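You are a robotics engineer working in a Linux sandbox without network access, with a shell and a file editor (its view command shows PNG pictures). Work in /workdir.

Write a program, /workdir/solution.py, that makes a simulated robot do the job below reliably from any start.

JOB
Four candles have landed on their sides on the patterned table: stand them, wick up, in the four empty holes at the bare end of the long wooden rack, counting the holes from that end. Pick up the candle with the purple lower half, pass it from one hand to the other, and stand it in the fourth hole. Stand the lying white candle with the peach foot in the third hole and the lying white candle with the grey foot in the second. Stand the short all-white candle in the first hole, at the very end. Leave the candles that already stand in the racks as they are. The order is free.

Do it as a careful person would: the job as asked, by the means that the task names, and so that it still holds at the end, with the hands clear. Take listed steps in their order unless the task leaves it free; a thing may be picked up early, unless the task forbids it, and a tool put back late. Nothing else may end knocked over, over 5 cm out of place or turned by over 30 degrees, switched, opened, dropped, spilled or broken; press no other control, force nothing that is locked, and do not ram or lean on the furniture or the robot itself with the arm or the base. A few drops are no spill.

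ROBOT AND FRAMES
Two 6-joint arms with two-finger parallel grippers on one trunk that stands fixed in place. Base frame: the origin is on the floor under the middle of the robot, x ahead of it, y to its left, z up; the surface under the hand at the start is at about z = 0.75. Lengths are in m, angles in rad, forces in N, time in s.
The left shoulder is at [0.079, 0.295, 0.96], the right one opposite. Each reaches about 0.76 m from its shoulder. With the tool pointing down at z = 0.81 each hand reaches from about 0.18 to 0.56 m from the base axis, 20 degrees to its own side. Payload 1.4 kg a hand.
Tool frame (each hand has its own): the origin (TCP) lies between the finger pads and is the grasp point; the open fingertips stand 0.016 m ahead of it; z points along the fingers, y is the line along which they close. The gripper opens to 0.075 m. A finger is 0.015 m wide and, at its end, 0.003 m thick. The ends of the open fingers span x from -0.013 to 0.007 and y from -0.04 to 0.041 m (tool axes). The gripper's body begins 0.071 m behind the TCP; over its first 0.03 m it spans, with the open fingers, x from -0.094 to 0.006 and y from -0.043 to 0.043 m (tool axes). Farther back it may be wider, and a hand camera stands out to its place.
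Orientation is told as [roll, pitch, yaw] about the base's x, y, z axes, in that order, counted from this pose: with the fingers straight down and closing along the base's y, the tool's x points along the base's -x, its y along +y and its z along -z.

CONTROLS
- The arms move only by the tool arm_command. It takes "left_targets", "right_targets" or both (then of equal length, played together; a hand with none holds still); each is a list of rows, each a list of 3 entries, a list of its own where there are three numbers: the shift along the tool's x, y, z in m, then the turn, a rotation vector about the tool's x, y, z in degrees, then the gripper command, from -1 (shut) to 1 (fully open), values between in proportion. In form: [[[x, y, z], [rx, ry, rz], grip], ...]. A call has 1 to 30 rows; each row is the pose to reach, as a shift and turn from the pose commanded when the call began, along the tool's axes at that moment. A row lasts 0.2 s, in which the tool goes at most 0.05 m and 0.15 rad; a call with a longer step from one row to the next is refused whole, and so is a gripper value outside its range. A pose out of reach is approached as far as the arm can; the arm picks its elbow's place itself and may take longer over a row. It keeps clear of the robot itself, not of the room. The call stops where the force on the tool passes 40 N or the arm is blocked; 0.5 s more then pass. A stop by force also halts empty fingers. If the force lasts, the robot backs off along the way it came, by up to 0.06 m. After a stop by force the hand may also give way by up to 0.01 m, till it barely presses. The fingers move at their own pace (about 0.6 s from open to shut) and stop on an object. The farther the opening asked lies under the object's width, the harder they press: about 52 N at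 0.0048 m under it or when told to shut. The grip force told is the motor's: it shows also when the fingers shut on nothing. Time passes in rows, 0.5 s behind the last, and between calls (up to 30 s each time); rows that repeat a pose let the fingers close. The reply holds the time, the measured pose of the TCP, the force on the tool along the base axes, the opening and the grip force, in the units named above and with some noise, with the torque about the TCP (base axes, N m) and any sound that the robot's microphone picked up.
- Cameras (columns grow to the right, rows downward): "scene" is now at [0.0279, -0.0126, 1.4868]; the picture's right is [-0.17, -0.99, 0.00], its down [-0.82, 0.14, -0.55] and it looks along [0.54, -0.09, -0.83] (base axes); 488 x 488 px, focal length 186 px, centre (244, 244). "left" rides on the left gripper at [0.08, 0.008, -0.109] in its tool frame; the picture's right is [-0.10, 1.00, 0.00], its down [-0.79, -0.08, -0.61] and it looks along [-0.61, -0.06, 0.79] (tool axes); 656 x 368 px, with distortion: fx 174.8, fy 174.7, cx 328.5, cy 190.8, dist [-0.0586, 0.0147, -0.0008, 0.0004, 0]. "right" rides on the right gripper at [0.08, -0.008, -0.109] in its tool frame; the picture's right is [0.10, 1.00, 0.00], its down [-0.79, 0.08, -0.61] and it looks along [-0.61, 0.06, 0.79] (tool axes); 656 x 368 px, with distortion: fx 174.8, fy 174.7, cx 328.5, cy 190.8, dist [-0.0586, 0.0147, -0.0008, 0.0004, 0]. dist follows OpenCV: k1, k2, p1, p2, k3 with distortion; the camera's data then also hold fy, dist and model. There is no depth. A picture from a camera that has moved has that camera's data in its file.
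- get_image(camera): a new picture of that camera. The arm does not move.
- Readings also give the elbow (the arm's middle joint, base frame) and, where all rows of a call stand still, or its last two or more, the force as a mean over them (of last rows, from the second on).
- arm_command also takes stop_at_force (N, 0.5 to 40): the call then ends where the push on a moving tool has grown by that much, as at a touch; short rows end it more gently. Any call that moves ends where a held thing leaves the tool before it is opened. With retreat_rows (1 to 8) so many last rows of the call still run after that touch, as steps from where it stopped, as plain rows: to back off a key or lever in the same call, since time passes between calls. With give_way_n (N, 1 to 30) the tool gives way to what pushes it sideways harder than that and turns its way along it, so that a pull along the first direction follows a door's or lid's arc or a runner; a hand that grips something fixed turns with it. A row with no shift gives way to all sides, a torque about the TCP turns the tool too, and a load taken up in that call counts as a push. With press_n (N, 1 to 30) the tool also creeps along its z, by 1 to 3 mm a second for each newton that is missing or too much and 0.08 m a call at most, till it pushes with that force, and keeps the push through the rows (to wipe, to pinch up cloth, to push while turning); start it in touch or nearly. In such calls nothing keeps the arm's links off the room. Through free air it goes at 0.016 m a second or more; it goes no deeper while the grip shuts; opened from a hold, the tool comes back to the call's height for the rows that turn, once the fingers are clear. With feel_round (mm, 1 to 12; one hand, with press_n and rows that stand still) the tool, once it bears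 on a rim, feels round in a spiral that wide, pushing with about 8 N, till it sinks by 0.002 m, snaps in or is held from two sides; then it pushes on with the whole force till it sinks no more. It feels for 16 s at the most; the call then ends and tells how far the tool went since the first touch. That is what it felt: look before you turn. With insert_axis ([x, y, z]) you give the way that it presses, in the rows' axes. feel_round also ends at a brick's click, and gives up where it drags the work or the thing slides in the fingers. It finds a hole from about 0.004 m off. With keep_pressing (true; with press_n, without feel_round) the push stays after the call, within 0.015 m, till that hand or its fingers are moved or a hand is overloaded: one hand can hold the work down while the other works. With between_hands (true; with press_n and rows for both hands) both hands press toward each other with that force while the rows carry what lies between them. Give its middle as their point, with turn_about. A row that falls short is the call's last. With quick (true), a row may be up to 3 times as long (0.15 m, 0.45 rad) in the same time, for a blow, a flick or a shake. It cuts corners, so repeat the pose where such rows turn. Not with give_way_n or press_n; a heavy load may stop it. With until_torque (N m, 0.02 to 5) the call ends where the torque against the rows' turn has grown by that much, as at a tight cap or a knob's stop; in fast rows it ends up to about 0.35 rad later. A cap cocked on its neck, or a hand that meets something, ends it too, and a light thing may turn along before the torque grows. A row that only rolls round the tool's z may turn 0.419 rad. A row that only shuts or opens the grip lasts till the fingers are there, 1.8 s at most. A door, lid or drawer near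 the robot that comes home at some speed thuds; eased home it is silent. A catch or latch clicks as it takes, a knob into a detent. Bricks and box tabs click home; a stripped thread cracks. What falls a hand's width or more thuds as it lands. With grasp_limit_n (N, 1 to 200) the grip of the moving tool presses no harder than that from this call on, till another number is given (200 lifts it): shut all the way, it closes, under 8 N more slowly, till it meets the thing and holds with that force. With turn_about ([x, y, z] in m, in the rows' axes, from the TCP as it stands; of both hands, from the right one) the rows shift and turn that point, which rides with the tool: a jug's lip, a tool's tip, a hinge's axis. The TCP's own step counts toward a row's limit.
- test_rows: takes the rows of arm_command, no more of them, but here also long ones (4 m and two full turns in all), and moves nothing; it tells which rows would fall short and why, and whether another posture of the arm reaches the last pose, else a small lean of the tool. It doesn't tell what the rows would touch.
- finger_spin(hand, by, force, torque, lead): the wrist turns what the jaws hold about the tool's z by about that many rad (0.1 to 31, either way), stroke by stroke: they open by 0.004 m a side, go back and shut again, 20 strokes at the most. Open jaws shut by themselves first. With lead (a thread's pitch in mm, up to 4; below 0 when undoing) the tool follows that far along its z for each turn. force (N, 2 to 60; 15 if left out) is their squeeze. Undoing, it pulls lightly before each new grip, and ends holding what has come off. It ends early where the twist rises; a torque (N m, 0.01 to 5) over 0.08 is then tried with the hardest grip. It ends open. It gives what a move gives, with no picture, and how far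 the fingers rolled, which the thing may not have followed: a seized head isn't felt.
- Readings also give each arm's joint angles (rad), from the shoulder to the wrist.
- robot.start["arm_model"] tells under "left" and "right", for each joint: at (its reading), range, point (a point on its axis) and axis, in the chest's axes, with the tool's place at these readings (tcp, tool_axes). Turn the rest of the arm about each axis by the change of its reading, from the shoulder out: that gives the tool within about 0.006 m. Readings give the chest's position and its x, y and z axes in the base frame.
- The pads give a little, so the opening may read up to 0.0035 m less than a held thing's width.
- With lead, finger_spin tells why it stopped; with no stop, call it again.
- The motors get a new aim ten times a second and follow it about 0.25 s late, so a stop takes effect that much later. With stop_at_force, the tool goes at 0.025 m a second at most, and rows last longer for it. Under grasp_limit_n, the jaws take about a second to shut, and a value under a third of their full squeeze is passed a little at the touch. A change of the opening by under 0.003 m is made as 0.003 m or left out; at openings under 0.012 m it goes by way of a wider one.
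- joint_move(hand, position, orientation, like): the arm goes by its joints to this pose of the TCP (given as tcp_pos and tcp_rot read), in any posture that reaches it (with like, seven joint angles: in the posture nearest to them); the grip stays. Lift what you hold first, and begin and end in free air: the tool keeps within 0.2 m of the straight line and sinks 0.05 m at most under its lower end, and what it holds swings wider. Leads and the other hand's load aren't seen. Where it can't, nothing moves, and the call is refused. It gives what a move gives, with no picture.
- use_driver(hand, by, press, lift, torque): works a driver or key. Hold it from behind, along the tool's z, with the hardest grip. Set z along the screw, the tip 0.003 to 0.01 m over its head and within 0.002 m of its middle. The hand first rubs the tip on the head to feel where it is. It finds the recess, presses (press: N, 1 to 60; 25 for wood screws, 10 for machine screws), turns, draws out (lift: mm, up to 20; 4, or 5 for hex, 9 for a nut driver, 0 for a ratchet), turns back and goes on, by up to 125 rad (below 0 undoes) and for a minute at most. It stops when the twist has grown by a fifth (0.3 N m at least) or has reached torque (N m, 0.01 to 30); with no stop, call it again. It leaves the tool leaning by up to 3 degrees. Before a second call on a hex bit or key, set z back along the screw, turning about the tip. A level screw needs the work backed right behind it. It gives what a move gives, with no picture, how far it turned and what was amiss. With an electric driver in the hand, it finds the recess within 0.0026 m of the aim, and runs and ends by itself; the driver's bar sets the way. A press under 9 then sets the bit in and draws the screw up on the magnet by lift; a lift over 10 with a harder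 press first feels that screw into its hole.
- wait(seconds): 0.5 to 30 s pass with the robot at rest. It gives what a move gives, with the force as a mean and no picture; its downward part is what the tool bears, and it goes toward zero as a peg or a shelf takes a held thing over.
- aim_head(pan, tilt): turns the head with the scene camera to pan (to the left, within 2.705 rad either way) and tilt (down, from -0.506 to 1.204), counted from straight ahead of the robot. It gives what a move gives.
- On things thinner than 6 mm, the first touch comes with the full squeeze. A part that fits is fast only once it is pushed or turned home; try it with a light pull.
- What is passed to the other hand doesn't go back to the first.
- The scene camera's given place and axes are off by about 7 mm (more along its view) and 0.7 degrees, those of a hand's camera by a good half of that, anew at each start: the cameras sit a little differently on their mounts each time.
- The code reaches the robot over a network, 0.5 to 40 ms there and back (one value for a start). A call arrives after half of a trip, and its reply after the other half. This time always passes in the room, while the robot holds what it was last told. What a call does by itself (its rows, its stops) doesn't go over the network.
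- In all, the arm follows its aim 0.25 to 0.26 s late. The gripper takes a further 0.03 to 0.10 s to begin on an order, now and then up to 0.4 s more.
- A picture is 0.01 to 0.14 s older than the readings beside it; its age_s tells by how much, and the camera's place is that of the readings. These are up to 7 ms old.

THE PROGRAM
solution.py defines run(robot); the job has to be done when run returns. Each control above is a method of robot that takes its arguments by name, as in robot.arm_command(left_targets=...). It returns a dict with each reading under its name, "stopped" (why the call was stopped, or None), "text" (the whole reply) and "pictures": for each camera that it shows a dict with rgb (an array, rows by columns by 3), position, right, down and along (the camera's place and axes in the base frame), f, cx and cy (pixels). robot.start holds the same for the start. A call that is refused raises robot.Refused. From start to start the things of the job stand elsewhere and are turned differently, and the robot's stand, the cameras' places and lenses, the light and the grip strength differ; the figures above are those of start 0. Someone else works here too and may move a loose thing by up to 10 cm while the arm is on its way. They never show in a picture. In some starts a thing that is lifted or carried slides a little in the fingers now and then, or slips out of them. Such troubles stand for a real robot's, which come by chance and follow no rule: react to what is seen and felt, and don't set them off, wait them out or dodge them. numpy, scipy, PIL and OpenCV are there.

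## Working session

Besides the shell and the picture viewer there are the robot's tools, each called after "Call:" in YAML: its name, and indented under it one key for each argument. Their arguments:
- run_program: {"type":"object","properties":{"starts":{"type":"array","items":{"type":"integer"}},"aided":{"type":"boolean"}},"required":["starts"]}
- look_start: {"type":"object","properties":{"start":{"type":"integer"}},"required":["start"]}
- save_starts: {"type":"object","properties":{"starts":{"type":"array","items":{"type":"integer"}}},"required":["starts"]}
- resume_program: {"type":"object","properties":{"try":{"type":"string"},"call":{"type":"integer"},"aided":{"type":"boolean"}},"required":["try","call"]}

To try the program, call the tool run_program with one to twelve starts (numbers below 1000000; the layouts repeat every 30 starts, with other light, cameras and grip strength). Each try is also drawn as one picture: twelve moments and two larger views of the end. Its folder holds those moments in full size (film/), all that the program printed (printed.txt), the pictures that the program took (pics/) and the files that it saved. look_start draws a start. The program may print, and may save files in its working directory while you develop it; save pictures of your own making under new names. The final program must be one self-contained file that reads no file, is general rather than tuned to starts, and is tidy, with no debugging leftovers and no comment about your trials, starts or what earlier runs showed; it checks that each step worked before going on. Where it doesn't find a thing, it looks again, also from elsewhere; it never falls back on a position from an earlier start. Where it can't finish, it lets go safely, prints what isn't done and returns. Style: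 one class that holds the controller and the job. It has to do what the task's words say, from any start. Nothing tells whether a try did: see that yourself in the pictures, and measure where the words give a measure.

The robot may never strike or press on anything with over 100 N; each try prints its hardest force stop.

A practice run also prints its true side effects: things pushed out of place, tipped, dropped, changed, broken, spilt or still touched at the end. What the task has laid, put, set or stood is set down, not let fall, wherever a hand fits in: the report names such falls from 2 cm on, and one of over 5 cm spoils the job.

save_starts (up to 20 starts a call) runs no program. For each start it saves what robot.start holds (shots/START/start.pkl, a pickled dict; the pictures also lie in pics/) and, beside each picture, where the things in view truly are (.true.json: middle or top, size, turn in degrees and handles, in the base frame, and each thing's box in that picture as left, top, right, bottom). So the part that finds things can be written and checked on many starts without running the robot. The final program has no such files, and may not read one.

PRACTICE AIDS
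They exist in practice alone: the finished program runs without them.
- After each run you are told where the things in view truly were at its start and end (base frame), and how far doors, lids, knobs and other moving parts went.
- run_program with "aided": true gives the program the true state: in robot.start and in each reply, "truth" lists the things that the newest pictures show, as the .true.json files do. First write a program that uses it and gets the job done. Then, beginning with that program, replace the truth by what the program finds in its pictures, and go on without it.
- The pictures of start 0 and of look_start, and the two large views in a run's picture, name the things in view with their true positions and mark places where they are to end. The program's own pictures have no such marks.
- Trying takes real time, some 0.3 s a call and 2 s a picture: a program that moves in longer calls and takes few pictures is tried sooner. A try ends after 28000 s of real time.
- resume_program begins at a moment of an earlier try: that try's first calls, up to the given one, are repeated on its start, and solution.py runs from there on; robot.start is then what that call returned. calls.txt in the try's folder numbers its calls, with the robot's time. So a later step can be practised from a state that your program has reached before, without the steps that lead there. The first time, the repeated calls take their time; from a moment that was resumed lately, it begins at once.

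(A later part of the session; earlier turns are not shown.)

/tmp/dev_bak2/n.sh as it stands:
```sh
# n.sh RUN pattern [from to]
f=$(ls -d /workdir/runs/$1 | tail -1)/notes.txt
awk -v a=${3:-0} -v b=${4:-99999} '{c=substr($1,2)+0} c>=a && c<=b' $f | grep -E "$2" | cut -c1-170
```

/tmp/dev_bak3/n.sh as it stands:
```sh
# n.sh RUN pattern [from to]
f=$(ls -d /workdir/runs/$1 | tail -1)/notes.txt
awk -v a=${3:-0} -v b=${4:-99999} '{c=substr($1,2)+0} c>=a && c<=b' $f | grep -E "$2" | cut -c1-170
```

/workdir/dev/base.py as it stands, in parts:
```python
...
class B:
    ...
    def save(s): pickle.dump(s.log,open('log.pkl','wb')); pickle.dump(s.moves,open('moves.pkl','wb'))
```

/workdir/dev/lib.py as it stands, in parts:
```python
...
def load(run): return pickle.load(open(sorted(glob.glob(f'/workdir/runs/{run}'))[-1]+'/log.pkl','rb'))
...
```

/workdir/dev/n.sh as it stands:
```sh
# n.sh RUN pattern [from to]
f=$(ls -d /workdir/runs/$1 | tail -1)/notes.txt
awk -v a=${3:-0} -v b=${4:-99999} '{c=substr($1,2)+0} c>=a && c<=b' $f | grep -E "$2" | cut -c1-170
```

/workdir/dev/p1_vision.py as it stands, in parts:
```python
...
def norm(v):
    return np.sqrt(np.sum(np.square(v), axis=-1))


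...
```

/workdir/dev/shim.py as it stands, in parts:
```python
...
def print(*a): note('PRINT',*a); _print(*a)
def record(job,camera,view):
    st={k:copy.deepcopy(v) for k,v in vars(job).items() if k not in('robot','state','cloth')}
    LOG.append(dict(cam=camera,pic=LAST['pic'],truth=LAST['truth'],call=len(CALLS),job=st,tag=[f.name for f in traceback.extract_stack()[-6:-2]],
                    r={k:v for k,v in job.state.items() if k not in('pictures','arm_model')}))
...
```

```bash
cd /workdir; sed -i "s/not in('robot','state','cloth')/not in('robot','state','cloth','next_step')/" dev/shim.py; ls runs/019_start32/pics | sed -n 120,145p; cat dev/p1_vision.py | sed -n 1,260p
```

```text
168_left.png
171_left.json
171_left.png
172_left.json
172_left.png
174_left.json
174_left.png
176_left.json
176_left.png
178_left.json
178_left.png
180_left.json
180_left.png
182_left.json
182_left.png
184_left.json
184_left.png
191_scene.json
191_scene.png
193_right.json
193_right.png
197_left.json
197_left.png
199_left.json
199_left.png
203_right.json
"""Stands four fallen candles in the four end holes of a wooden rack.

The head camera maps the patterned tablecloth once. Every picture of a hand camera is then
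registered against that map (near the rack: against the rack), which tells where the hand truly
is. All poses are (position, rotation matrix) in the frame of that map unless they are called
readings or commands. A candle's pose is (middle of its foot, unit vector from foot to wick).
"""
import functools
import itertools
from types import SimpleNamespace

import cv2
import numpy as np
from scipy import ndimage
from scipy.spatial.transform import Rotation

TABLE_Z = 0.75
UP = np.array([0.0, 0.0, 1.0])
FINGERS_DOWN = np.diag([-1.0, 1.0, -1.0])
SIDE = {"left": 1, "right": -1}
OTHER = {"left": "right", "right": "left"}

# Candles: length of the wax, colour bands as (colour, upper end) and hole, counted from 0.
RADIUS = 0.011
TIP_LENGTH = 0.024
CANDLES = {
    "short": SimpleNamespace(length=0.162, bands=[], hole=0),
    "grey": SimpleNamespace(length=0.214, bands=[("grey", 0.062)], hole=1),
    "peach": SimpleNamespace(length=0.214, bands=[("peach", 0.071)], hole=2),
    "purple": SimpleNamespace(length=0.216, bands=[("purple", 0.072), ("lilac", 0.156)], hole=3),
}
# The back row comes first, so that no hand has to reach between two standing candles.
ORDER = ("short", "peach", "grey", "purple")
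TRIES = 10
ROUNDS = 36

# The rack's frame: origin on its top face, in the middle beside the first hole; x runs along it.
RACK_HEIGHT = 0.047
RACK_HALF_WIDTH = 0.035
RACK_END = -0.039
RACK_TOP_Z = TABLE_Z + RACK_HEIGHT
HOLE_RADIUS = 0.012
HOLE_DEPTH = 0.024
HOLE_PITCH = 0.05
HOLE_STAGGER = 0.015
HOLES_USED = 6
FULL_HOLES = 16

# The plate that the arms stand on, and where a hand waits out of the head camera's way.
PLATE = ((-0.2, 0.16), (-0.42, 0.42), (0.86, 0.9))
PARK = np.array([0.25, 0.45, 1.0])

WRIST = np.array([-0.044, 0.0, -0.1663])
FULL_OPENING = 0.075
GRASP_OPENING = 0.05
WEDGE_OPENING = 0.026
RELEASE_OPENING = 0.04
HELD_WIDTHS = (0.015, 0.027)
# As a candle's foot takes load, the soft wrist slides it onward; so it is aimed short of the hole.
SHORT_BY = 0.002

# The part of the table that is mapped, and the size of the map's cells.
MAP_FROM = np.array([0.1, -0.7])
MAP_TO = np.array([1.1, 0.7])
CELL = 0.002
WORK_AREA = ((0.18, -0.5), (0.7, 0.5))
LEAST_SCORE = 0.1


# ---------------------------------------------------------------- geometry

def turn(vector):
    return Rotation.from_rotvec(vector).as_matrix()


def turn_vector(matrix):
    return Rotation.from_matrix(matrix).as_rotvec()


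def norm(v):
    return np.sqrt(np.sum(np.square(v), axis=-1))


def unit(v):
    return v / np.maximum(norm(v), 1e-9)[..., None]


def dot(a, b):
    return np.sum(a * b, axis=-1)


def level(yaw):
    """The horizontal unit vector(s) at this heading."""
    return np.stack([np.cos(yaw), np.sin(yaw), np.zeros_like(yaw)], -1)


def heading(v):
    return np.arctan2(v[1], v[0])


def ramp(x, zero, one):
    return np.clip((x - zero) / (one - zero), 0, 1)


def segment_distance(points, a, b):
    t = np.clip(dot(points - a, b - a) / dot(b - a, b - a), 0, 1)
    return norm(points - a - t[..., None] * (b - a))


def box_distance(points, low, high):
    out = np.maximum(np.subtract(low, points), np.subtract(points, high))
    return norm(np.maximum(out, 0)) + np.minimum(out.max(-1), 0)


def box_corners(*spans):
    return np.array(list(itertools.product(*spans)))


def candle_points(name, candle, count=2):
    """Evenly spaced points on a candle's axis, from its foot to its tip."""
    return candle.foot + np.linspace(0, CANDLES[name].length, count)[:, None] * candle.axis


def climb(score, start, steps, rounds=4):
    """Pattern search for the highest batch score, halving the steps each round."""
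    moves = np.array(list(itertools.product((0, -1, 1), repeat=len(start)))) * steps
    best = np.array(start, float)
    for halving in range(rounds):
        for _ in range(6):
            values = score(best + moves / 2 ** halving)
            k = int(np.argmax(values))
            best = best + moves[k] / 2 ** halving
            if k == 0:
                break
    return best, float(values[k])


# ---------------------------------------------------------------- pictures

def sample(image, pixels):
    """Bilinear look-up at (column, row) places; zero outside the image."""
    shape = pixels.shape[:-1]
    count = int(np.prod(shape))
    flat = np.zeros((count // 1024 * 1024 + 1024, 2), np.float32)
    flat[:count] = np.clip(pixels.reshape(-1, 2), -9, 9999)
    out = cv2.remap(image, flat.reshape(-1, 1024, 2), None, cv2.INTER_LINEAR)
    return out.reshape((-1,) + image.shape[2:])[:count].reshape(shape + image.shape[2:])


def make_view(picture):
    axes = np.array([picture["right"], picture["down"], picture["along"]]).T
    rgb = cv2.GaussianBlur(picture["rgb"].astype(np.float32), (0, 0), 0.6)
    return SimpleNamespace(
        rgb=rgb, p=np.array(picture["position"], float), R=Rotation.from_matrix(axes).as_matrix(),
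        focal=np.array([picture["f"], picture.get("fy", picture["f"])]),
        centre=np.array([picture["cx"], picture["cy"]]) - 0.5,
        dist=np.array(picture.get("dist", np.zeros(5)), float),
        free=np.pad(np.ones(np.subtract(rgb.shape[:2], 4), np.float32), 2))


def project(view, points):
    q = (points - view.p) @ view.R
    x, y = np.moveaxis(np.clip(q[..., :2] / np.maximum(q[..., 2:], 1e-3), -4, 4), -1, 0)
    k1, k2, p1, p2, k3 = view.dist
    r2 = x * x + y * y
    k = 1 + r2 * (k1 + r2 * (k2 + r2 * k3))
    bent = np.stack([x * k + 2 * p1 * x * y + p2 * (r2 + 2 * x * x),
                     y * k + p1 * (r2 + 2 * y * y) + 2 * p2 * x * y], -1)
    return bent * view.focal + view.centre


def camera_rays(view, pixels):
    bent = ((pixels - view.centre) / view.focal).reshape(-1, 1, 2)
    xy = cv2.undistortPointsIter(bent, np.eye(3), view.dist, None, None, (3, 30, 1e-9))[:, 0]
    return unit(np.c_[xy, np.ones(len(xy))])


def hide(view, corners, margin):
    """Marks the convex body with these corners as blocking the view."""
    corners = corners[unit(corners - view.p) @ view.R[:, 2] > 0.2]
    if len(corners):
        hull = cv2.convexHull(np.round(project(view, corners)).astype(np.int32))
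        cv2.fillConvexPoly(view.free, hull, 0)
        cv2.polylines(view.free, [hull], True, 0, 2 * margin + 1)


def table_pixels(view, reach):
    """Every other pixel that looks at the table within reach, with its ray in camera axes."""
    rows, columns = view.free.shape
    pixels = np.mgrid[0:columns:2, 0:rows:2].reshape(2, -1).T
    rays = camera_rays(view, pixels)
    fall = -(rays @ view.R[2])
    keep = (fall > max(0.2, (view.p[2] - TABLE_Z) / reach)) & (view.free[pixels[:, 1], pixels[:, 0]] > 0)
    return pixels[keep], rays[keep]


def tealness(rgb):
    cool = (rgb[..., 1] + rgb[..., 2]) / 2
    return (cool - rgb[..., 0]) / (cool + rgb[..., 0] + 10)


def balance(view, reach):
    """Takes the cloth's white and teal as the picture's colour references."""
    pixels, _ = table_pixels(view, reach)
    if len(pixels) < 200:
        pixels = np.argwhere(view.free > 0)[::5, ::-1]
    teal, light = tealness(view.rgb), view.rgb.mean(2)
    lit = light > 0.25 * np.percentile(light, 90)
    near_teal = cv2.dilate(((teal > 0.1) & lit).astype(np.uint8), np.ones((13, 13))) > 0
    on_cloth = (near_teal & lit)[pixels[:, 1], pixels[:, 0]]
    if on_cloth.sum() > 100:
        pixels = pixels[on_cloth]
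    colours = view.rgb[pixels[:, 1], pixels[:, 0]]
    darkest = colours.min(1)
    view.white = np.median(colours[darkest >= np.percentile(darkest, 80)], axis=0) + 1
    view.colour = (view.rgb * (200 / view.white)).astype(np.float32)
    view.full_teal = max(0.08, np.percentile(tealness(colours * (200 / view.white)), 90))


def shades(view, colour):
    """Lightness (white is 1), teal (the cloth's is 1), the red and blue cast against green, and
    glare (1 where the picture is overexposed)."""
    r, g, b = np.moveaxis(colour + 5, -1, 0)
    brightest = np.maximum(colour[..., 0] * view.white[0], colour[..., 2] * view.white[2]) / 200
    return SimpleNamespace(light=(r + g + b - 15) / 600, teal=tealness(colour) / view.full_teal,
                           red=(r - g) / (r + g), blue=(b - g) / (b + g), glare=ramp(brightest, 246, 253))


def woodness(s):
    return ramp(-s.blue, 0.015, 0.04) * ramp(s.red, -0.02, 0.0) * ramp(s.red + s.blue, 0.06, 0.02)


# ---------------------------------------------------------------- the cloth

def cloth_pattern(view):
    """The pattern (0 white, 1 teal) and where the picture has the cloth's colours at all."""
    s = shades(view, view.colour)
    fits = (s.light > 0.25) & (s.light + s.teal > 0.5) & (s.teal > -0.15) & (s.teal < 1.6)
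    return np.clip(s.teal, 0, 1).astype(np.float32), fits & (np.abs(s.blue) < 0.06)


def plane_grid(low, high, z, cell):
    x, y = np.meshgrid(np.arange(low[0], high[0], cell), np.arange(low[1], high[1], cell))
    return np.stack([x, y, np.full_like(x, z)], -1)


def map_cloth(view):
    """The pattern, its slopes and its validity over the table, from blurred to sharp."""
    pixels = project(view, plane_grid(MAP_FROM, MAP_TO, TABLE_Z, CELL))
    pattern, fits = cloth_pattern(view)
    pattern, fits = sample(pattern, pixels), sample(fits.astype(np.float32), pixels) > 0.99
    valid = fits.copy()
    for tone in (pattern > 0.7, pattern < 0.3):
        valid &= ndimage.distance_transform_edt(~(fits & tone)) * CELL < 0.025
    layers = []
    for blur in (3.0, 1.7, 0.8):
        smooth = cv2.GaussianBlur(pattern, (0, 0), blur)
        dy, dx = np.gradient(smooth, CELL)
        layers.append(np.dstack([smooth, dx, dy, valid]).astype(np.float32))
    return layers
```

```bash
cd /workdir; cat dev/p1_vision.py | sed -n 260,500p
```

```text
    return layers


def register_on_cloth(view, cloth, pivot, spread):
    """Corrects the view's pose by the pattern, trying turns of up to spread degrees about the
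    pivot. Leaves the view alone and returns False if the pattern doesn't match."""
    pixels, rays = table_pixels(view, 0.6)
    pattern, fits = cloth_pattern(view)
    keep = cv2.erode(fits.astype(np.uint8), np.ones((5, 5)))[pixels[:, 1], pixels[:, 0]] > 0
    if keep.sum() < 1500:
        return False
    rays, seen = rays[keep], pattern[pixels[keep, 1], pixels[keep, 0]]
    few = slice(None, None, len(rays) // 1500)

    def look_up(p, R, part, layer):
        d = rays[part] @ R.T
        d *= (TABLE_Z - p[2]) / np.minimum(d[:, 2:], -0.02)
        return sample(cloth[layer], ((p + d)[:, :2] - MAP_FROM) / CELL), d

    def match(pose, layer):
        m, _ = look_up(*pose, few, layer)
        return np.mean(m[:, 3] * (m[:, 0] - 0.45) * (seen[few] - 0.45))

    def refine(pose, part, layers):
        p, R = pose
        for layer in layers:
            m, d = look_up(p, R, part, layer)
            error = m[:, 0] - seen[part]
            slope = np.c_[m[:, 1:3], dot(m[:, 1:3], d[:, :2]) / max(p[2] - TABLE_Z, 0.01)]
            J = np.c_[slope, np.cross(d, slope)]
            weight = (m[:, 3] > 0.99) / (1 + (error / 0.35) ** 2) ** 2
            normal = J.T @ (J * weight[:, None]) + np.diag([1e3] * 3 + [10] * 3)
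            step = -1.3 * np.linalg.solve(normal, J.T @ (weight * error))
            p, R = p + step[:3], turn(step[3:]) @ R
        return p, R

    angles = np.radians(np.arange(-spread, spread + 1, 2))
    turns = turn(list(itertools.product(angles, repeat=3)))
    guesses = [(pivot + Q @ (view.p - pivot), Q @ view.R) for Q in turns]
    guesses.sort(key=lambda pose: -match(pose, 0))
    guesses = [refine(pose, few, [0] * 6 + [1] * 4) for pose in guesses[:spread + 2]]
    p, R = refine(max(guesses, key=lambda pose: match(pose, 2)), slice(None), [1] * 2 + [2] * 8)
    m, _ = look_up(p, R, slice(None), 2)
    valid = m[:, 3] > 0.99
    view.match = np.corrcoef(m[valid, 0], seen[valid])[0, 1] if valid.sum() > 1000 else 0  #DEV
    if valid.sum() < 1000 or not np.corrcoef(m[valid, 0], seen[valid])[0, 1] > 0.75:
        return False
    view.p, view.R = p, R
    return True


# ---------------------------------------------------------------- candles in pictures

def colour_misfit(name, s, body_light):
    """0 where the shades could be this colour of wax, up to 1 where they cannot."""
    tinted = ramp(np.abs(s.blue), 0.03, 0.06) + ramp(s.red, 0.035, 0.07)
    darker, pink = s.light / body_light, ramp(s.red - s.blue, 0, 0.04)
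    if name == "white":
        misfit = tinted + ramp(s.teal, 0.15, 0.5) + ramp(darker, 0.8, 0.55)
    elif name == "grey":
        misfit = tinted + ramp(s.teal, 0.45, 0.75) + ramp(darker, 0.82, 0.95)
    elif name == "peach":
        misfit = ramp(s.red + (0.5 - 1.3 * s.glare) * s.blue, 0.05, 0.015) + ramp(s.blue, 0.0, 0.04)
    elif name == "lilac":
        misfit = ramp(s.blue + 0.04 * s.glare, 0.05, 0.015) + ramp(s.red + 0.015 * s.glare, 0.015, -0.01) + pink
    else:
        misfit = ramp(s.blue + 0.05 * s.glare, 0.15, 0.08) + ramp(s.red, 0.04, 0.0) + pink
    return np.minimum(misfit + ramp(s.light, 0.3, 0.2), 1)


def candle_score(view, name, foot, axis):
    """How well each of a batch of poses fits the picture: outline contrast, less edges across
    the wax and wrong colour. What is hidden counts for nothing. About 0.3 is a clear match."""
    kind = CANDLES[name]
    foot, axis = np.atleast_2d(foot)[:, None], np.atleast_2d(axis)[:, None]
    along = np.arange(0.002, kind.length, 0.003)
    into_tip = ramp(along, kind.length - TIP_LENGTH, kind.length)
    radius = (RADIUS * (1 - into_tip ** 2.2))[:, None]
    offset = view.p - foot
    height = dot(offset, axis)[..., None]
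    toward, distance = unit(offset - height * axis), norm(offset - height * axis)[..., None]
    across = np.cross(axis, toward)
    middle = foot + along[:, None] * axis
    pixel = np.maximum((middle - view.p) @ view.R[:, 2], 0.02)[..., None] / view.focal[0]

    def step(first, second):
        size = colour_step(first, second)
        return size / (size + 0.1)

    def contrast(inner, outer, core):
        a, b = project(view, inner), project(view, outer)
        seen = sample(view.free, project(view, core)) * sample(view.free, b)
        return ((step(sample(view.colour, a), sample(view.colour, b)) - 0.3) * seen).sum(1)

    tangent = middle + toward * radius ** 2 / distance
    half = radius * np.sqrt(np.maximum(1 - (radius / distance) ** 2, 0))
    total = sum(contrast(tangent + side * (half - pixel), tangent + side * (half + pixel), middle) / 2
                for side in (across, -across))
    angles = np.linspace(-1, 1, 9)[:, None]
    rim = foot + (RADIUS - 0.0005) * (np.sin(angles) * across + np.cos(angles) * toward * np.sign(height))
    total += contrast(rim + axis * pixel[:, :1], rim - axis * pixel[:, :1], foot) * 0.7

    lines = np.array([-0.5, 0, 0.5])[:, None, None, None]
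    inside = project(view, middle + (lines * across + 0.8 * toward) * radius)
    colours, free = sample(view.colour, inside), sample(view.free, inside)
    body = along > (kind.bands[0][1] if kind.bands else 0)
    body_light = (colours.mean(-1) * free)[..., body].sum((0, 2)) / 200 + 0.9
    body_light /= free[..., body].sum((0, 2)) + 1
    lower = 0
    for colour, upper in kind.bands + [("white", kind.length)]:
        band = (along > lower) & (along <= upper)
        wax, seen = colours[:, :, band], free[..., band]
        misfit = colour_misfit(colour, shades(view, wax), body_light[:, None])
        edges = np.maximum(step(wax[:, :, :-3], wax[:, :, 1:-2]) - 0.3, 0) * seen[..., 2:-1]
        total -= (misfit * seen).mean(0).sum(1) + edges.mean(0).sum(1)
        lower = upper + 0.006
    return total / len(along)


def fit_lying(view, name, candle):
    """The best-fitting pose on the table within about a centimetre, with its score."""
    half, yaw = CANDLES[name].length / 2, heading(candle.axis)
    middle = np.r_[(candle.foot + half * candle.axis)[:2], TABLE_Z + RADIUS]
    pixel = norm(middle - view.p) / view.focal[0]

    def pose(x):
        axes = level(yaw + x[:, 2] / half)
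        return middle + x[:, 1:2] * level(yaw + np.pi / 2) + (x[:, :1] - half) * axes, axes

    def score(x):
        return candle_score(view, name, *pose(x))

    shifts = np.linspace(-0.008, 0.008, 2 * int(0.005 / pixel) + 3)
    tries = box_corners([0], shifts, shifts)
    tries = tries[np.argmax(score(tries))] + box_corners(np.arange(-0.03, 0.03, 0.7 * pixel), [0], [0])
    best, value = climb(score, tries[np.argmax(score(tries))], [0.7 * pixel] * 3, 3)
    foot, axis = pose(best[None])
    return SimpleNamespace(foot=foot[0], axis=axis[0], score=value)


def fit_pinched(view, name, candle, pinch, normal):
    """The best-fitting pose, with its score, of a candle that may have slid and turned between
    two fingers, which pinch it at this point along this normal."""
    def pose(x):
        turns = turn(x[:, 2:] / 0.15 * normal)
        shifts = x[:, :1] * candle.axis + x[:, 1:2] * np.cross(normal, candle.axis)
        return pinch + turns @ (candle.foot - pinch) + shifts, turns @ candle.axis

    def score(x):
        return candle_score(view, name, *pose(x)) - np.abs(x) @ [3, 3, 1]

    tries = box_corners([0], np.arange(-0.009, 0.01, 0.0015), np.arange(-0.051, 0.052, 0.0015))
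    best, value = climb(score, tries[np.argmax(score(tries))], [0.002, 0.001, 0.001], 3)
    foot, axis = pose(best[None])
    view.fitted = best  #DEV
    return SimpleNamespace(foot=foot[0], axis=axis[0], score=value)


def colour_step(first, second):
    return norm(first - second) / (norm(first + second) / 2 + 40)


def trace_foot(view, candle, shown, play):
    """From close by, the candle's pose after centring it between its two edges (within play)
    and following it to the first edge across it. So much of it above the foot is shown. None if
    those edges aren't there."""
    axis, offset = candle.axis, view.p - candle.foot
    toward, distance = unit(offset - offset @ axis * axis), norm(offset - offset @ axis * axis)
    across, pixel = np.cross(axis, toward), -offset @ view.R[:, 2] / view.focal[0]

    def change(points, way):
        return colour_step(*(sample(view.colour, project(view, points + step * way)) for step in (pixel, -pixel)))

    line = candle.foot + toward * RADIUS ** 2 / distance + np.arange(0.003, shown, 0.001)[:, None] * axis
    shifts, swells = np.arange(-play, play, 0.0002), np.arange(-0.0014, 0.0011, 0.0002)
    edges = [np.tanh(change(line + (shifts[:, None] + side * (RADIUS + swells))[..., None, None] * across, across) / 0.3).mean(-1)
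             for side in (-1, 1)]
    best = np.unravel_index(np.argmax(edges[0] + edges[1]), edges[0].shape)
    foot = candle.foot + shifts[best[0]] * across

    slides, angles = np.arange(min(shown, 0.025), -0.025, -0.0002), np.linspace(-0.8, 0.8, 15)[:, None]
    rim = (RADIUS - 0.0005) * (np.sin(angles) * across + np.cos(angles) * toward)
    steps = np.tanh(change(foot + rim + slides[:, None, None] * axis, axis) / 0.3).mean(-1)
    peaks = np.flatnonzero((steps == ndimage.maximum_filter(steps, 9)) & (steps > 0.13))
    view.traced = (shifts[best[0]] * 1000, swells[best[1]] * 1000, edges[0][best], edges[1][best], slides[peaks[:2]] * 1000.1, steps[peaks[:2]], steps[:40].max())  #DEV
    if not len(peaks) or edges[0][best] + edges[1][best] < 0.3:
        return None
    passed = np.cumsum(steps[peaks] - 0.1) - (steps[peaks] - 0.1)
    likely = np.minimum(steps[peaks], 0.35) - passed - 15 * np.minimum(np.abs(slides[peaks]), 0.008)
    return SimpleNamespace(foot=foot + slides[peaks[np.argmax(likely)]] * axis, axis=axis)


def find_lying(view, name, rack):
    """The likeliest poses, with their scores, of a candle that lies on the table."""
    kind, cell = CANDLES[name], 0.003
    grid = plane_grid(np.subtract(WORK_AREA[0], 0.12), np.add(WORK_AREA[1], 0.12), TABLE_Z + RADIUS, cell)
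    pixels = project(view, grid)
    s, free = shades(view, sample(view.colour, pixels)), sample(view.free, pixels)
    blocked = rack_distance(rack, grid) < 0
    bands = kind.bands + [("white", kind.length - 0.008)]
    fits = [((0.3 - colour_misfit(colour, s, 0.95) - blocked) * free).astype(np.float32) for colour, _ in bands]
    beside = (np.clip(s.teal, 0, 1) * free).astype(np.float32)
    size = int(kind.length / 2 / cell) + 3
    offsets = plane_grid([-size] * 2, [size + 0.5] * 2, 0, 1.0) * cell
    best, best_yaw = np.full(free.shape, -np.inf), np.zeros(free.shape)
    for yaw in np.radians(np.arange(0, 360 if kind.bands else 180, 4)):
        along = offsets @ level(yaw) + kind.length / 2
        across = np.abs(offsets @ level(yaw + np.pi / 2))
        flanks = ((along > 0) & (along < kind.length) & (np.abs(across - 0.02) < 0.004)).astype(np.float32)
        core = ramp(across, 0.008, 0.005) * (along > 0) * (along <= bands[-1][1])
        value, lower = 0.25 * np.minimum(cv2.filter2D(beside, -1, flanks / flanks.sum()), 0.4), 0
        for fit, (_, upper) in zip(fits, bands):
            value += cv2.filter2D(fit, -1, (core * (along > lower) * (along <= upper) / core.sum()))
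            lower = upper
        best_yaw[value > best] = yaw
        best = np.maximum(best, value)
    best[box_distance(grid[..., :2], *WORK_AREA) > 0] = -np.inf
    found = []
    for _ in range(4):
        peak = np.unravel_index(np.argmax(best), best.shape)
        fits = [fit_lying(view, name, SimpleNamespace(foot=grid[peak] - axis * kind.length / 2, axis=axis))
                for axis in (level(best_yaw[peak]), -level(best_yaw[peak]))]
        found.append(max(fits, key=lambda fit: fit.score))
        found[-1].reverse = min(fit.score for fit in fits)  #DEV
        best[norm(grid - grid[peak]) < 0.02] = -np.inf
    return found


def tell_apart(options):
    """Of each candle's possible poses, those that together explain the most without overlapping."""
    def overlap(first, second):
        return np.sum(segment_distance(candle_points(*first, 10), *candle_points(*second)) < RADIUS) > 3

    def worth(choice):
        if any(overlap(*pair) for pair in itertools.combinations(choice.items(), 2)):
            return -1
        return sum((fit.score - LEAST_SCORE) * CANDLES[name].length for name, fit in choice.items())

    likely = [[None] + [fit for fit in fits if fit.score > LEAST_SCORE] for fits in options.values()]
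    return max(({name: fit for name, fit in zip(options, fits) if fit} for fits in itertools.product(*likely)), key=worth)
```

```bash
cd /workdir; ls runs/019_start32/pics | grep png | sed -n 62,80p | tr '\n' ' '; python -c "
from PIL import Image
a=Image.open('runs/019_start32/pics/191_scene.png').crop((150,130,420,400)).resize((736,736),Image.LANCZOS);b=Image.open('runs/019_start32/pics/193_right.png');c=Image.open('runs/019_start32/pics/205_right.png')
o=Image.new('RGB',(736+656,736));o.paste(a,(0,0));o.paste(b,(736,0));o.paste(c,(736,368));o.save('v/a.png')"
```

```text
172_left.png 174_left.png 176_left.png 178_left.png 180_left.png 182_left.png 184_left.png 191_scene.png 193_right.png 197_left.png 199_left.png 203_right.png 205_right.png 207_scene.png 209_right.png 213_left.png 215_left.png 218_right.png 221_right.png 
```

View /workdir/v/a.png

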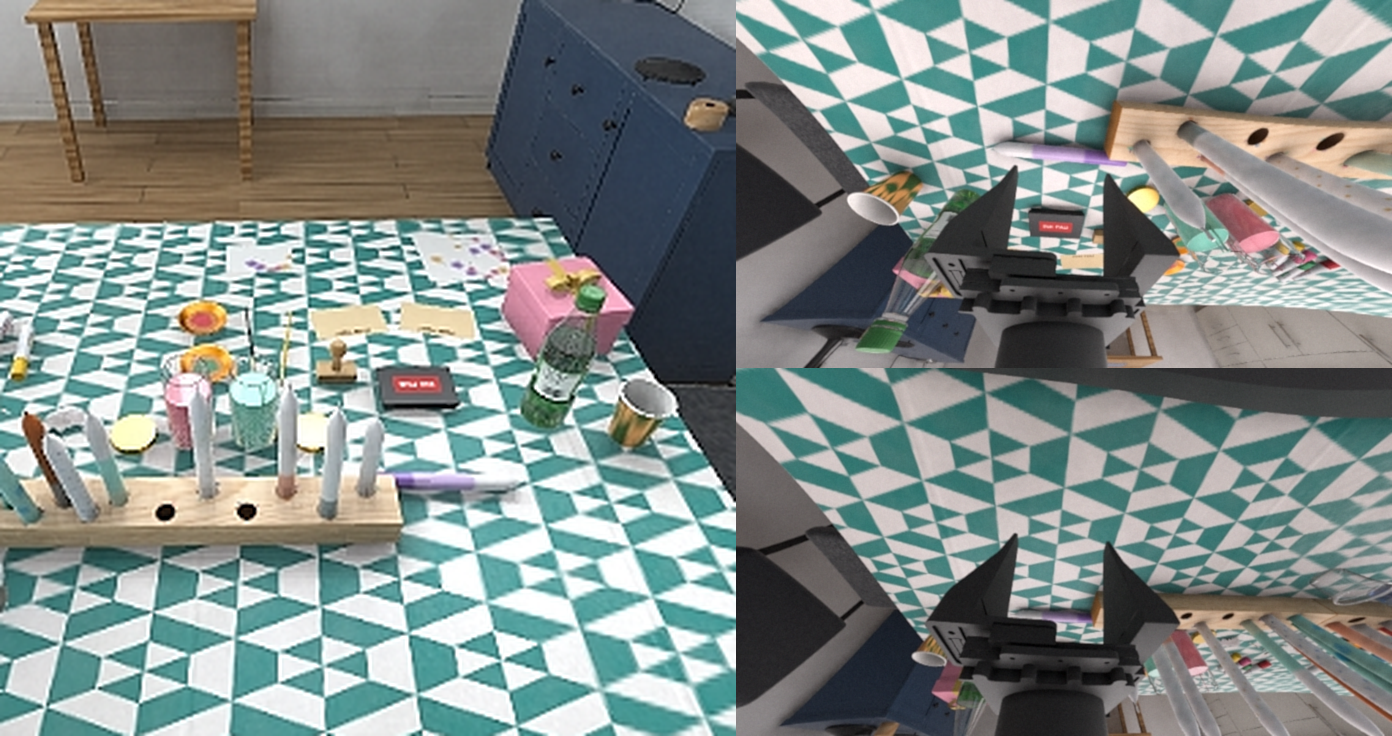

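```bash
cd /workdir; cat dev/t_f2.py dev/lib.py; bash dev/n.sh 019_start33 'PRINT|REPLY|search|plan |lay |travel|meeting|locate' | cut -c1-200 | grep -n -B12 -A8 'REPLY'
```

```text
exec(open('/workdir/dev/t_f.py').read().split("if __name__")[0])
ims=[]
for case in eval(sys.argv[1]):
    j,T,off,cam=shot(case[0]) if len(case)==1 else logged(*case[:2])
    if len(case)==3: j.robot.pic=dict(j.robot.pic,rgb=np.clip(j.robot.pic['rgb']*case[2],0,255).astype(np.uint8))
    if cam=='scene': v=j.picture('scene'); v.p=v.p-j.head_error
    else: v=j.look(cam)
    j.search(v,'short')
    print(case,v.white.round(),round(v.full_teal,2))
    for name in CANDLES:
        t=T.get(TN[name])
        if t is None or t['centre'][2]>0.8: continue
        c=fit_lying(v,name,SimpleNamespace(foot=t['centre']+off-[t['size'][2]/2,0,0],axis=level(0.0)))
        o=[]
        for al in (0.02,0.05,0.1,0.13):
            s=shades(v,sample(v.colour,project(v,c.foot+np.array([[al-0.005],[al],[al+0.005]])*c.axis))); o.append(' '.join(f'{x.mean():.2f}' for x in(s.light,s.teal,s.red,s.blue)))
        print(' ',name,round(c.score,2),' | '.join(o))
    px=project(v,np.array([0.36,0.03,0.75])).astype(int); ims.append(canvas(v,2)[max(2*px[1]-150,0):2*px[1]+150,max(2*px[0]-200,0):2*px[0]+200])
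grid_save(ims,4)
import sys,pickle,json,time,glob,os
for _f in sorted(glob.glob('/workdir/dev/p[0-9]_*.py')): exec(compile(open(_f).read(),_f,'exec'))
np.set_printoptions(precision=3,suppress=True,linewidth=200)
TN={'short':'short candle','grey':'grey dipped candle','peach':'peach dipped candle','purple':'lilac dipped candle'}
HN=['last free rack hole','fifth free rack hole','fourth free rack hole','third free rack hole']
def load(run): return pickle.load(open(sorted(glob.glob(f'/workdir/runs/{run}'))[-1]+'/log.pkl','rb'))
def canvas(v,sc=2):
    im=np.clip(v.rgb,0,255)[...,::-1].copy(); im[v.free<0.5]=im[v.free<0.5]*0.75+np.array([50,0,0])
    return cv2.resize(im.astype(np.uint8),None,fx=sc,fy=sc,interpolation=cv2.INTER_CUBIC)
def dots(im,px,col,sc=2,r=1):
    for p in np.reshape(px,(-1,2)):
        if abs(p).max()<5000: cv2.circle(im,tuple(int(round(((c+0.5)*sc-0.5)*8)) for c in p),int(r*8),col,-1,cv2.LINE_AA,3)
def grid_save(ims,cols,name='v/a.png'):
    ims=list(ims); H=max(i.shape[0] for i in ims); W=max(i.shape[1] for i in ims)
    ims=[np.pad(i,((0,H-i.shape[0]),(0,W-i.shape[1]),(0,0))) for i in ims]
    while len(ims)%cols: ims.append(ims[0]*0)
    cv2.imwrite('/workdir/'+name,np.vstack([np.hstack(ims[i:i+cols]) for i in range(0,len(ims),cols)]))
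def note(*a): pass
def record(*a): pass
class FakeRobot:
    class Refused(Exception): pass
    def get_image(s,camera): return {'pictures':{camera:s.pic}}
def job_at(log,i):
    import copy
    e=log[i]; j=CandleJob.__new__(CandleJob); vars(j).update(copy.deepcopy(e['job'])); j.state=e['r']; j.robot=FakeRobot(); j.robot.pic=e['pic']; return j
def cloth_at(log,i):
    k=max(k for k in range(i+1) if log[k]['cam']=='scene'); j=job_at(log,k); v=j.picture('scene'); v.p=v.p-j.head_error; return map_cloth(v)
44-c119 p44 plan grey left stand (0.180 0.008 0.089 12.000 0.050)
45-c119 p44 travel left [0.386 0.008 0.807] [-0.035 0.000 0.030] 0.230 gap 0.008 stray 0.005
46-c121 p45 locate [2.8 -0.2 0.0] -0.295 0.370
47-c126 p46 travel left [0.505 -0.084 0.947] [-0.070 0.000 0.070] 0.119 gap 0.021 stray 0.014
48-c156 p60 travel left [0.250 0.450 1.000] [0.000 0.000 0.030] 0.010 gap 0.050 stray 0.012
49-c159 p61 search purple 0.332 -0.359 66 0.37;
50-c159 p61 plan purple right pass_over (0.630 0.113 0.033 -15.000 0.050)
51-c159 p61 travel right [0.376 -0.261 0.890] [0.000 0.000 0.030] 0.010 gap 0.094 stray 0.004
52-c161 p62 search purple 0.332 -0.360 66 0.38;
53-c161 p62 plan purple right pass_over (0.630 0.115 0.033 -15.000 0.050)
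54-c161 p62 travel right [0.346 -0.329 0.807] [0.000 0.000 0.030] 0.010 gap 0.035 stray 0.004
55-c163 p63 locate [-2.0 -3.4 0.0] 66.137 0.337
56:c165 p63 REPLY stopped in row 2 (right hand): the force on the tool passed its limit at 40 N (the readings are from after the stop); the commanded pose is now the measure
57-c165 p63 PRINT Setback: the right arm stopped short: stopped in row 2 (right hand): the force on the tool passed its limit at 40 N (the readings are from after the stop);
58:c166 p63 REPLY None {'stops so far': '1, the hardest at 40 N'}
59:c167 p63 REPLY None {'stops so far': '1, the hardest at 40 N'}
60-c167 p63 travel right [0.250 -0.450 1.000] [0.000 0.000 0.030] 0.010 gap 0.044 stray 0.007
61:c168 p63 REPLY None {'stops so far': '1, the hardest at 40 N'}
62-c169 p64 search purple 0.331 -0.359 66 0.36;
63-c169 p64 plan purple right pass_over (0.690 0.113 0.033 -15.000 0.050)
64-c169 p64 travel right [0.376 -0.261 0.890] [0.000 0.000 0.030] 0.010 gap 0.094 stray 0.004
65:c170 p64 REPLY None {'stops so far': '1, the hardest at 40 N'}
66-c171 p65 search purple 0.332 -0.359 66 0.38;
67-c171 p65 plan purple right pass_over (0.630 0.114 0.033 -15.000 0.050)
68-c171 p65 travel right [0.346 -0.329 0.807] [0.000 0.000 0.030] 0.010 gap 0.035 stray 0.004
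69:c172 p65 REPLY None {'stops so far': '1, the hardest at 40 N'}
70-c173 p66 locate [-1.4 -3.8 0.0] 66.256 0.336
71:c174 p66 REPLY None {'stops so far': '1, the hardest at 40 N'}
72:c175 p66 REPLY None {'stops so far': '1, the hardest at 40 N'}
73:c176 p66 REPLY None {'stops so far': '1, the hardest at 40 N'}
74:c178 p67 REPLY None {'stops so far': '1, the hardest at 40 N'}
75-c178 p67 meeting [0.290 -0.040 0.820] [0.899 0.278 0.339] [0.075 0.045 0.038 0.756 0.473]
76-c178 p67 travel right [0.319 -0.036 0.834] [0.000 0.000 0.030] 0.010 gap 0.034 stray 0.009
77:c179 p67 REPLY None {'stops so far': '1, the hardest at 40 N'}
78-c179 p67 travel left [0.344 0.030 0.884] [0.000 0.000 0.030] 0.010 gap 0.047 stray 0.004
79:c180 p67 REPLY None {'stops so far': '1, the hardest at 40 N'}
80:c183 p69 REPLY None {'stops so far': '1, the hardest at 40 N'}
81:c185 p70 REPLY None {'stops so far': '1, the hardest at 40 N'}
82:c187 p71 REPLY None {'stops so far': '1, the hardest at 40 N'}
83:c188 p71 REPLY None {'stops so far': '1, the hardest at 40 N'}
84:c189 p71 REPLY None {'stops so far': '1, the hardest at 40 N'}
85:c190 p71 REPLY None {'stops so far': '1, the hardest at 40 N'}
86-c190 p71 travel right [0.250 -0.450 1.000] [0.000 0.000 0.030] 0.015 gap 0.027 stray 0.007
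87:c191 p71 REPLY None {'stops so far': '1, the hardest at 40 N'}
88-c192 p72 travel left [0.510 0.013 0.947] [0.000 0.000 0.030] 0.010 gap 0.042 stray 0.008
89:c193 p72 REPLY None {'stops so far': '1, the hardest at 40 N'}
90:c195 p73 REPLY None {'stops so far': '1, the hardest at 40 N'}
91:c197 p74 REPLY None {'stops so far': '1, the hardest at 40 N'}
92:c199 p75 REPLY None {'stops so far': '1, the hardest at 40 N'}
93:c202 p77 REPLY None {'stops so far': '1, the hardest at 40 N'}
94:c204 p78 REPLY None {'stops so far': '1, the hardest at 40 N'}
95:c206 p79 REPLY None {'stops so far': '1, the hardest at 40 N'}
96:c208 p80 REPLY None {'stops so far': '1, the hardest at 40 N'}
97:c210 p81 REPLY None {'stops so far': '1, the hardest at 40 N'}
98:c212 p82 REPLY None {'stops so far': '1, the hardest at 40 N'}
99:c215 p84 REPLY None {'stops so far': '1, the hardest at 40 N'}
100:c217 p85 REPLY None {'stops so far': '1, the hardest at 40 N'}
101:c219 p86 REPLY None {'stops so far': '1, the hardest at 40 N'}
102:c221 p87 REPLY None {'stops so far': '1, the hardest at 40 N'}
103:c223 p88 REPLY None {'stops so far': '1, the hardest at 40 N'}
104:c225 p89 REPLY None {'stops so far': '1, the hardest at 40 N'}
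105:c227 p90 REPLY None {'stops so far': '1, the hardest at 40 N'}
106:c229 p91 REPLY None {'stops so far': '1, the hardest at 40 N'}
107:c231 p92 REPLY None {'stops so far': '1, the hardest at 40 N'}
108:c233 p93 REPLY None {'stops so far': '1, the hardest at 40 N'}
109:c234 p93 REPLY None {'stops so far': '1, the hardest at 40 N'}
110:c235 p93 REPLY None {'stops so far': '1, the hardest at 40 N'}
111-c235 p93 travel left [0.250 0.450 1.000] [0.000 0.000 0.030] 0.010 gap 0.043 stray 0.015
112:c236 p93 REPLY None {'stops so far': '1, the hardest at 40 N'}
113-c237 p94 search
```

```bash
cd /workdir; bash dev/n.sh 019_start31 'PRINT|REPLY|search|plan |lay |travel|meeting|locate|look' | cut -c1-200 | grep  -B10 -A6 'recognise'
```

```text
c168 p65 travel right [0.401 -0.161 0.807] [0.000 0.000 0.030] 0.010 gap 0.035 stray 0.006
c170 p66 look right 0.911 [7.4 15.3 1.4] [1.8 3.2 -5.4]
c170 p66 locate [-2.9 3.1 0.0] 133.332 0.342
c172 p67 look right 0.906 [8.4 14.6 -0.5] [1.5 3.3 -5.7]
c172 p67 locate [2.0 -2.1 0.0] 133.217 0.323
c176 p68 look right 0.906 [8.4 14.5 -0.3] [1.4 3.3 -5.7]
c177 p68 meeting [0.290 0.000 0.820] [0.777 0.531 0.339] [0.047 0.041 0.054 0.572 0.456]
c177 p68 travel right [0.316 0.013 0.833] [0.000 0.000 0.030] 0.010 gap 0.047 stray 0.010
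c179 p68 travel left [0.321 0.083 0.884] [0.000 0.000 0.030] 0.010 gap 0.041 stray 0.003
c181 p69 look right 0.721 [8.4 14.5 -0.3] [1.4 3.3 -5.7]
c181 p69 PRINT Setback: the right camera doesn't recognise the cloth
c182 p69 lay [0.292 -0.200 0.761] -0.000
c182 p69 travel right [0.324 -0.200 0.806] [-0.070 0.000 0.120] 0.132 gap 0.025 stray 0.015
c184 p70 look right 0.927 [7.1 7.8 1.6] [1.2 -4.1 -5.0]
c188 p70 travel left [0.250 0.450 1.000] [0.000 0.000 0.030] 0.010 gap 0.043 stray 0.004
c189 p70 travel right [0.250 -0.450 1.000] [0.000 0.000 0.030] 0.010 gap 0.036 stray 0.007
c191 p71 search purple 0.303 -0.200 -1 0.32;
```

```bash
cd /workdir; sed -n 160,178p runs/019_start33/calls.txt | cut -c1-250; bash dev/n.sh 019_start33 'look|grasped' 159 178; cat > /tmp/f.py <<'E'
import pickle,glob,numpy as np,sys
np.set_printoptions(precision=3,suppress=True,linewidth=200)
for d in sorted(glob.glob('/workdir/runs/'+sys.argv[1])):
    try: C=pickle.load(open(d+'/moves.pkl','rb'))
    except Exception: continue
    o=[];big=[]
    for i,(n,kw,r) in enumerate(C):
        if n!='arm_command': continue
        h=list(kw)[0].split('_')[0]
        if kw[h+'_targets'][0][2]==-1 and i and C[i-1][2][h+'_grip_width']>0.024 and r[h+'_tcp_pos'][2]<0.79:
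            o.append((round(C[i-1][2][h+'_contact_force'][2]),round(r[h+'_contact_force'][2])))
        if np.linalg.norm(r[h+'_contact_force'])>22: big.append((i,round(np.linalg.norm(r[h+'_contact_force']))))
    print(d[-11:],o,big)
E
python /tmp/f.py '01[5-8]*'
```

```text
160 260.6 s arm_command
161 260.7 s get_image
162 267.5 s arm_command
163 267.5 s get_image
164 269.0 s arm_command
165 270.2 s arm_command
166 271.1 s arm_command
167 272.5 s arm_command
168 275.7 s arm_command
169 275.7 s get_image
170 282.2 s arm_command
171 282.3 s get_image
172 288.9 s arm_command
173 288.9 s get_image
174 290.4 s arm_command
175 291.4 s arm_command
176 292.6 s arm_command
177 292.6 s get_image
178 294.3 s arm_command
c161 p62 look right 0.961 [12.7 -7.5 -0.9] [-0.8 -3.5 2.7]
c163 p63 look right 0.944 [11.3 -9.6 3.0] [3.3 -1.7 2.1]
c171 p65 look right 0.957 [12.6 -8.9 -0.6] [-0.8 -3.4 2.6]
c173 p66 look right 0.943 [11.7 -9.6 3.3] [3.3 -1.6 2.1]
c177 p67 look right 0.942 [11.9 -10.0 3.0] [3.3 -1.6 1.8]
c177 p67 grasped [32.8 -0.0 -2.4] [-0.966 0.000 0.257] planned [33.4 0.0 -2.7] lag 0.006 0.021 0.006 0.000Traceback (most recent call last):
  File "/tmp/f.py", line 10, in <module>
    if kw[h+'_targets'][0][2]==-1 and i and C[i-1][2][h+'_grip_width']>0.024 and r[h+'_tcp_pos'][2]<0.79:
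                                            ~~~~~~~~~^^^^^^^^^^^^^^^^^
KeyError: 'right_grip_width'
```

```bash
cd /workdir; sed -i "s/and C\[i-1\]\[2\]\[h+'_grip_width'\]>0.024/and C[i-1][2].get(h+'_grip_width',0)>0.024/" /tmp/f.py; python /tmp/f.py '01[5-8]*'
```

```text
015_start12 [(4, 3), (4, 4), (2, 1)] []
015_start19 [(4, 4), (3, 2), (3, 3), (7, 5)] []
/015_start4 [(5, 4), (9, 6), (9, 4), (6, 4), (12, 12)] []
/015_start5 [(4, 3), (5, 5), (4, 3), (4, 3), (3, 2), (8, 5)] []
/015_start6 [(3, 3), (5, 3), (3, 3), (3, 1)] []
/015_start8 [(4, 4), (4, 2), (3, 2), (4, 4), (7, 7)] []
/016_start4 [(3, 2), (4, 3), (3, 2), (6, 2)] []
017_start10 [(3, 2), (3, 2), (2, 2), (6, 3)] []
017_start12 [(4, 3), (2, 1), (6, 4), (6, 7), (4, 3), (4, 3)] []
/017_start5 [(4, 4), (5, 4), (3, 3), (7, 7)] []
/017_start9 [(0, 2), (5, 5), (4, 4), (2, 3)] []
018_start11 [(3, 2), (3, 3), (3, 3), (5, 4)] []
018_start12 [(4, 3), (4, 4), (3, 2), (8, 6)] []
018_start13 [(5, 3), (4, 5), (4, 2), (8, 7)] []
018_start14 [(3, 3), (5, 4), (3, 4), (8, 5)] []
018_start15 [(3, 2), (5, 4), (4, 4), (7, 6)] []
018_start16 [(2, 3), (5, 3), (4, 4), (6, 6), (6, 6), (6, 6), (5, 5), (6, 6)] []
018_start17 [(3, 2), (4, 4), (4, 3), (4, 4)] []
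018_start18 [(2, 2), (4, 4), (3, 3), (7, 6), (8, 6)] []
```

```bash
cd /workdir; bash dev/n.sh 019_start31 'PRINT|meeting|look|offer' 190 230; for r in runs/01[6-9]*; do echo -n "$(basename $r) "; grep -A4 ' meeting ' $r/notes.txt | grep -E 'meeting|look' | awk '{ if ($3=="meeting") printf "%s %s %s %s |", $4,$5,$6,$8; else printf " %s %s;", $4,$5}'; echo; done; ls runs/019_start31/pics | grep png | sed -n 70,84p | tr '\n' ' '
```

```text
c193 p72 look right 0.949 [5.2 4.6 -3.6] [2.0 -4.2 -5.0]
c195 p73 look right 0.939 [7.4 6.3 -0.1] [1.6 -4.2 -4.9]
c199 p74 look right 0.938 [8.0 6.7 0.5] [1.5 -4.2 -4.8]
c200 p74 meeting [0.290 0.000 0.820] [0.777 0.531 0.339] [0.047 0.041 0.052 0.572 0.466]
c203 p75 look right 0.899 [4.6 14.8 -4.9] [2.5 -2.0 -6.8]
c204 p76 look left 0.935 [1.6 1.7 7.7] [1.5 -2.2 0.6]
c204 p76 offer [4.5 1.0 7.8] 0.208
c206 p77 look left 0.935 [1.1 2.3 9.3] [2.0 -1.8 0.5]
c206 p77 offer [0.000 -0.000 0.250] 0.222
c208 p78 look left 0.928 [1.2 2.2 9.0] [2.2 -1.8 0.4]
c208 p78 offer [0.500 0.250 0.000] 0.162
c214 p79 look left 0.925 [1.4 1.7 8.8] [2.1 -1.9 0.5]
c216 p80 look left 0.757 [-0.0 -2.3 9.1] [1.1 -3.0 -2.7]
016_start4 [0.300 0.000 0.820]  | right 0.886;
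017_start10 [0.290 -0.040 0.820] 0.278 | right 0.874;
017_start12 [0.290 -0.080 0.820] 0.531 | right 0.941;
017_start5 [0.270 0.000 0.850] 0.531 | right 0.916;
017_start9 [0.290 -0.040 0.820] 0.531 | right 0.892;
018_start11 [0.290 -0.040 0.820] 0.531 | right 0.898;
018_start12 [0.290 -0.080 0.820] 0.531 | right 0.937;
018_start13 [0.270 -0.040 0.850] 0.531 | right 0.895;
018_start14 [0.270 0.000 0.850] 0.531 | right 0.928;
018_start15 [0.290 -0.040 0.820] 0.531 | right 0.887;
018_start16 [0.270 0.000 0.850] 0.531 | right 0.932;
018_start17 [0.270 0.000 0.850] 0.531 | right 0.903;
018_start18 [0.290 -0.040 0.820] 0.531 | right 0.874;
019_start30 [0.290 0.000 0.820] 0.278 | right 0.900; left 0.920;
019_start31 [0.290 0.000 0.820] 0.531 | right 0.721;[0.290 0.000 0.820] 0.531 | right 0.899; left 0.935;
019_start32 
019_start33 [0.290 -0.040 0.820] 0.278 |
019_start34 [0.270 -0.040 0.850] 0.531 | right 0.932; left 0.957;
019_start35 [0.290 -0.080 0.820] 0.531 | right 0.912; left 0.932;
192_scene.png 194_right.png 197_right.png 199_right.png 203_right.png 209_right.png 212_right.png 220_scene.png 222_right.png 224_right.png 228_right.png 233_right.png 234_left.png 236_left.png 238_left.png 
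```

```bash
cd /workdir; python -c "
from PIL import Image
b=Image.open('runs/019_start31/pics/209_right.png');c=Image.open('runs/019_start31/pics/233_right.png')
o=Image.new('RGB',(1312,368));o.paste(b,(0,0));o.paste(c,(656,0));o.save('v/a.png')"
```

```text
(no output)
```

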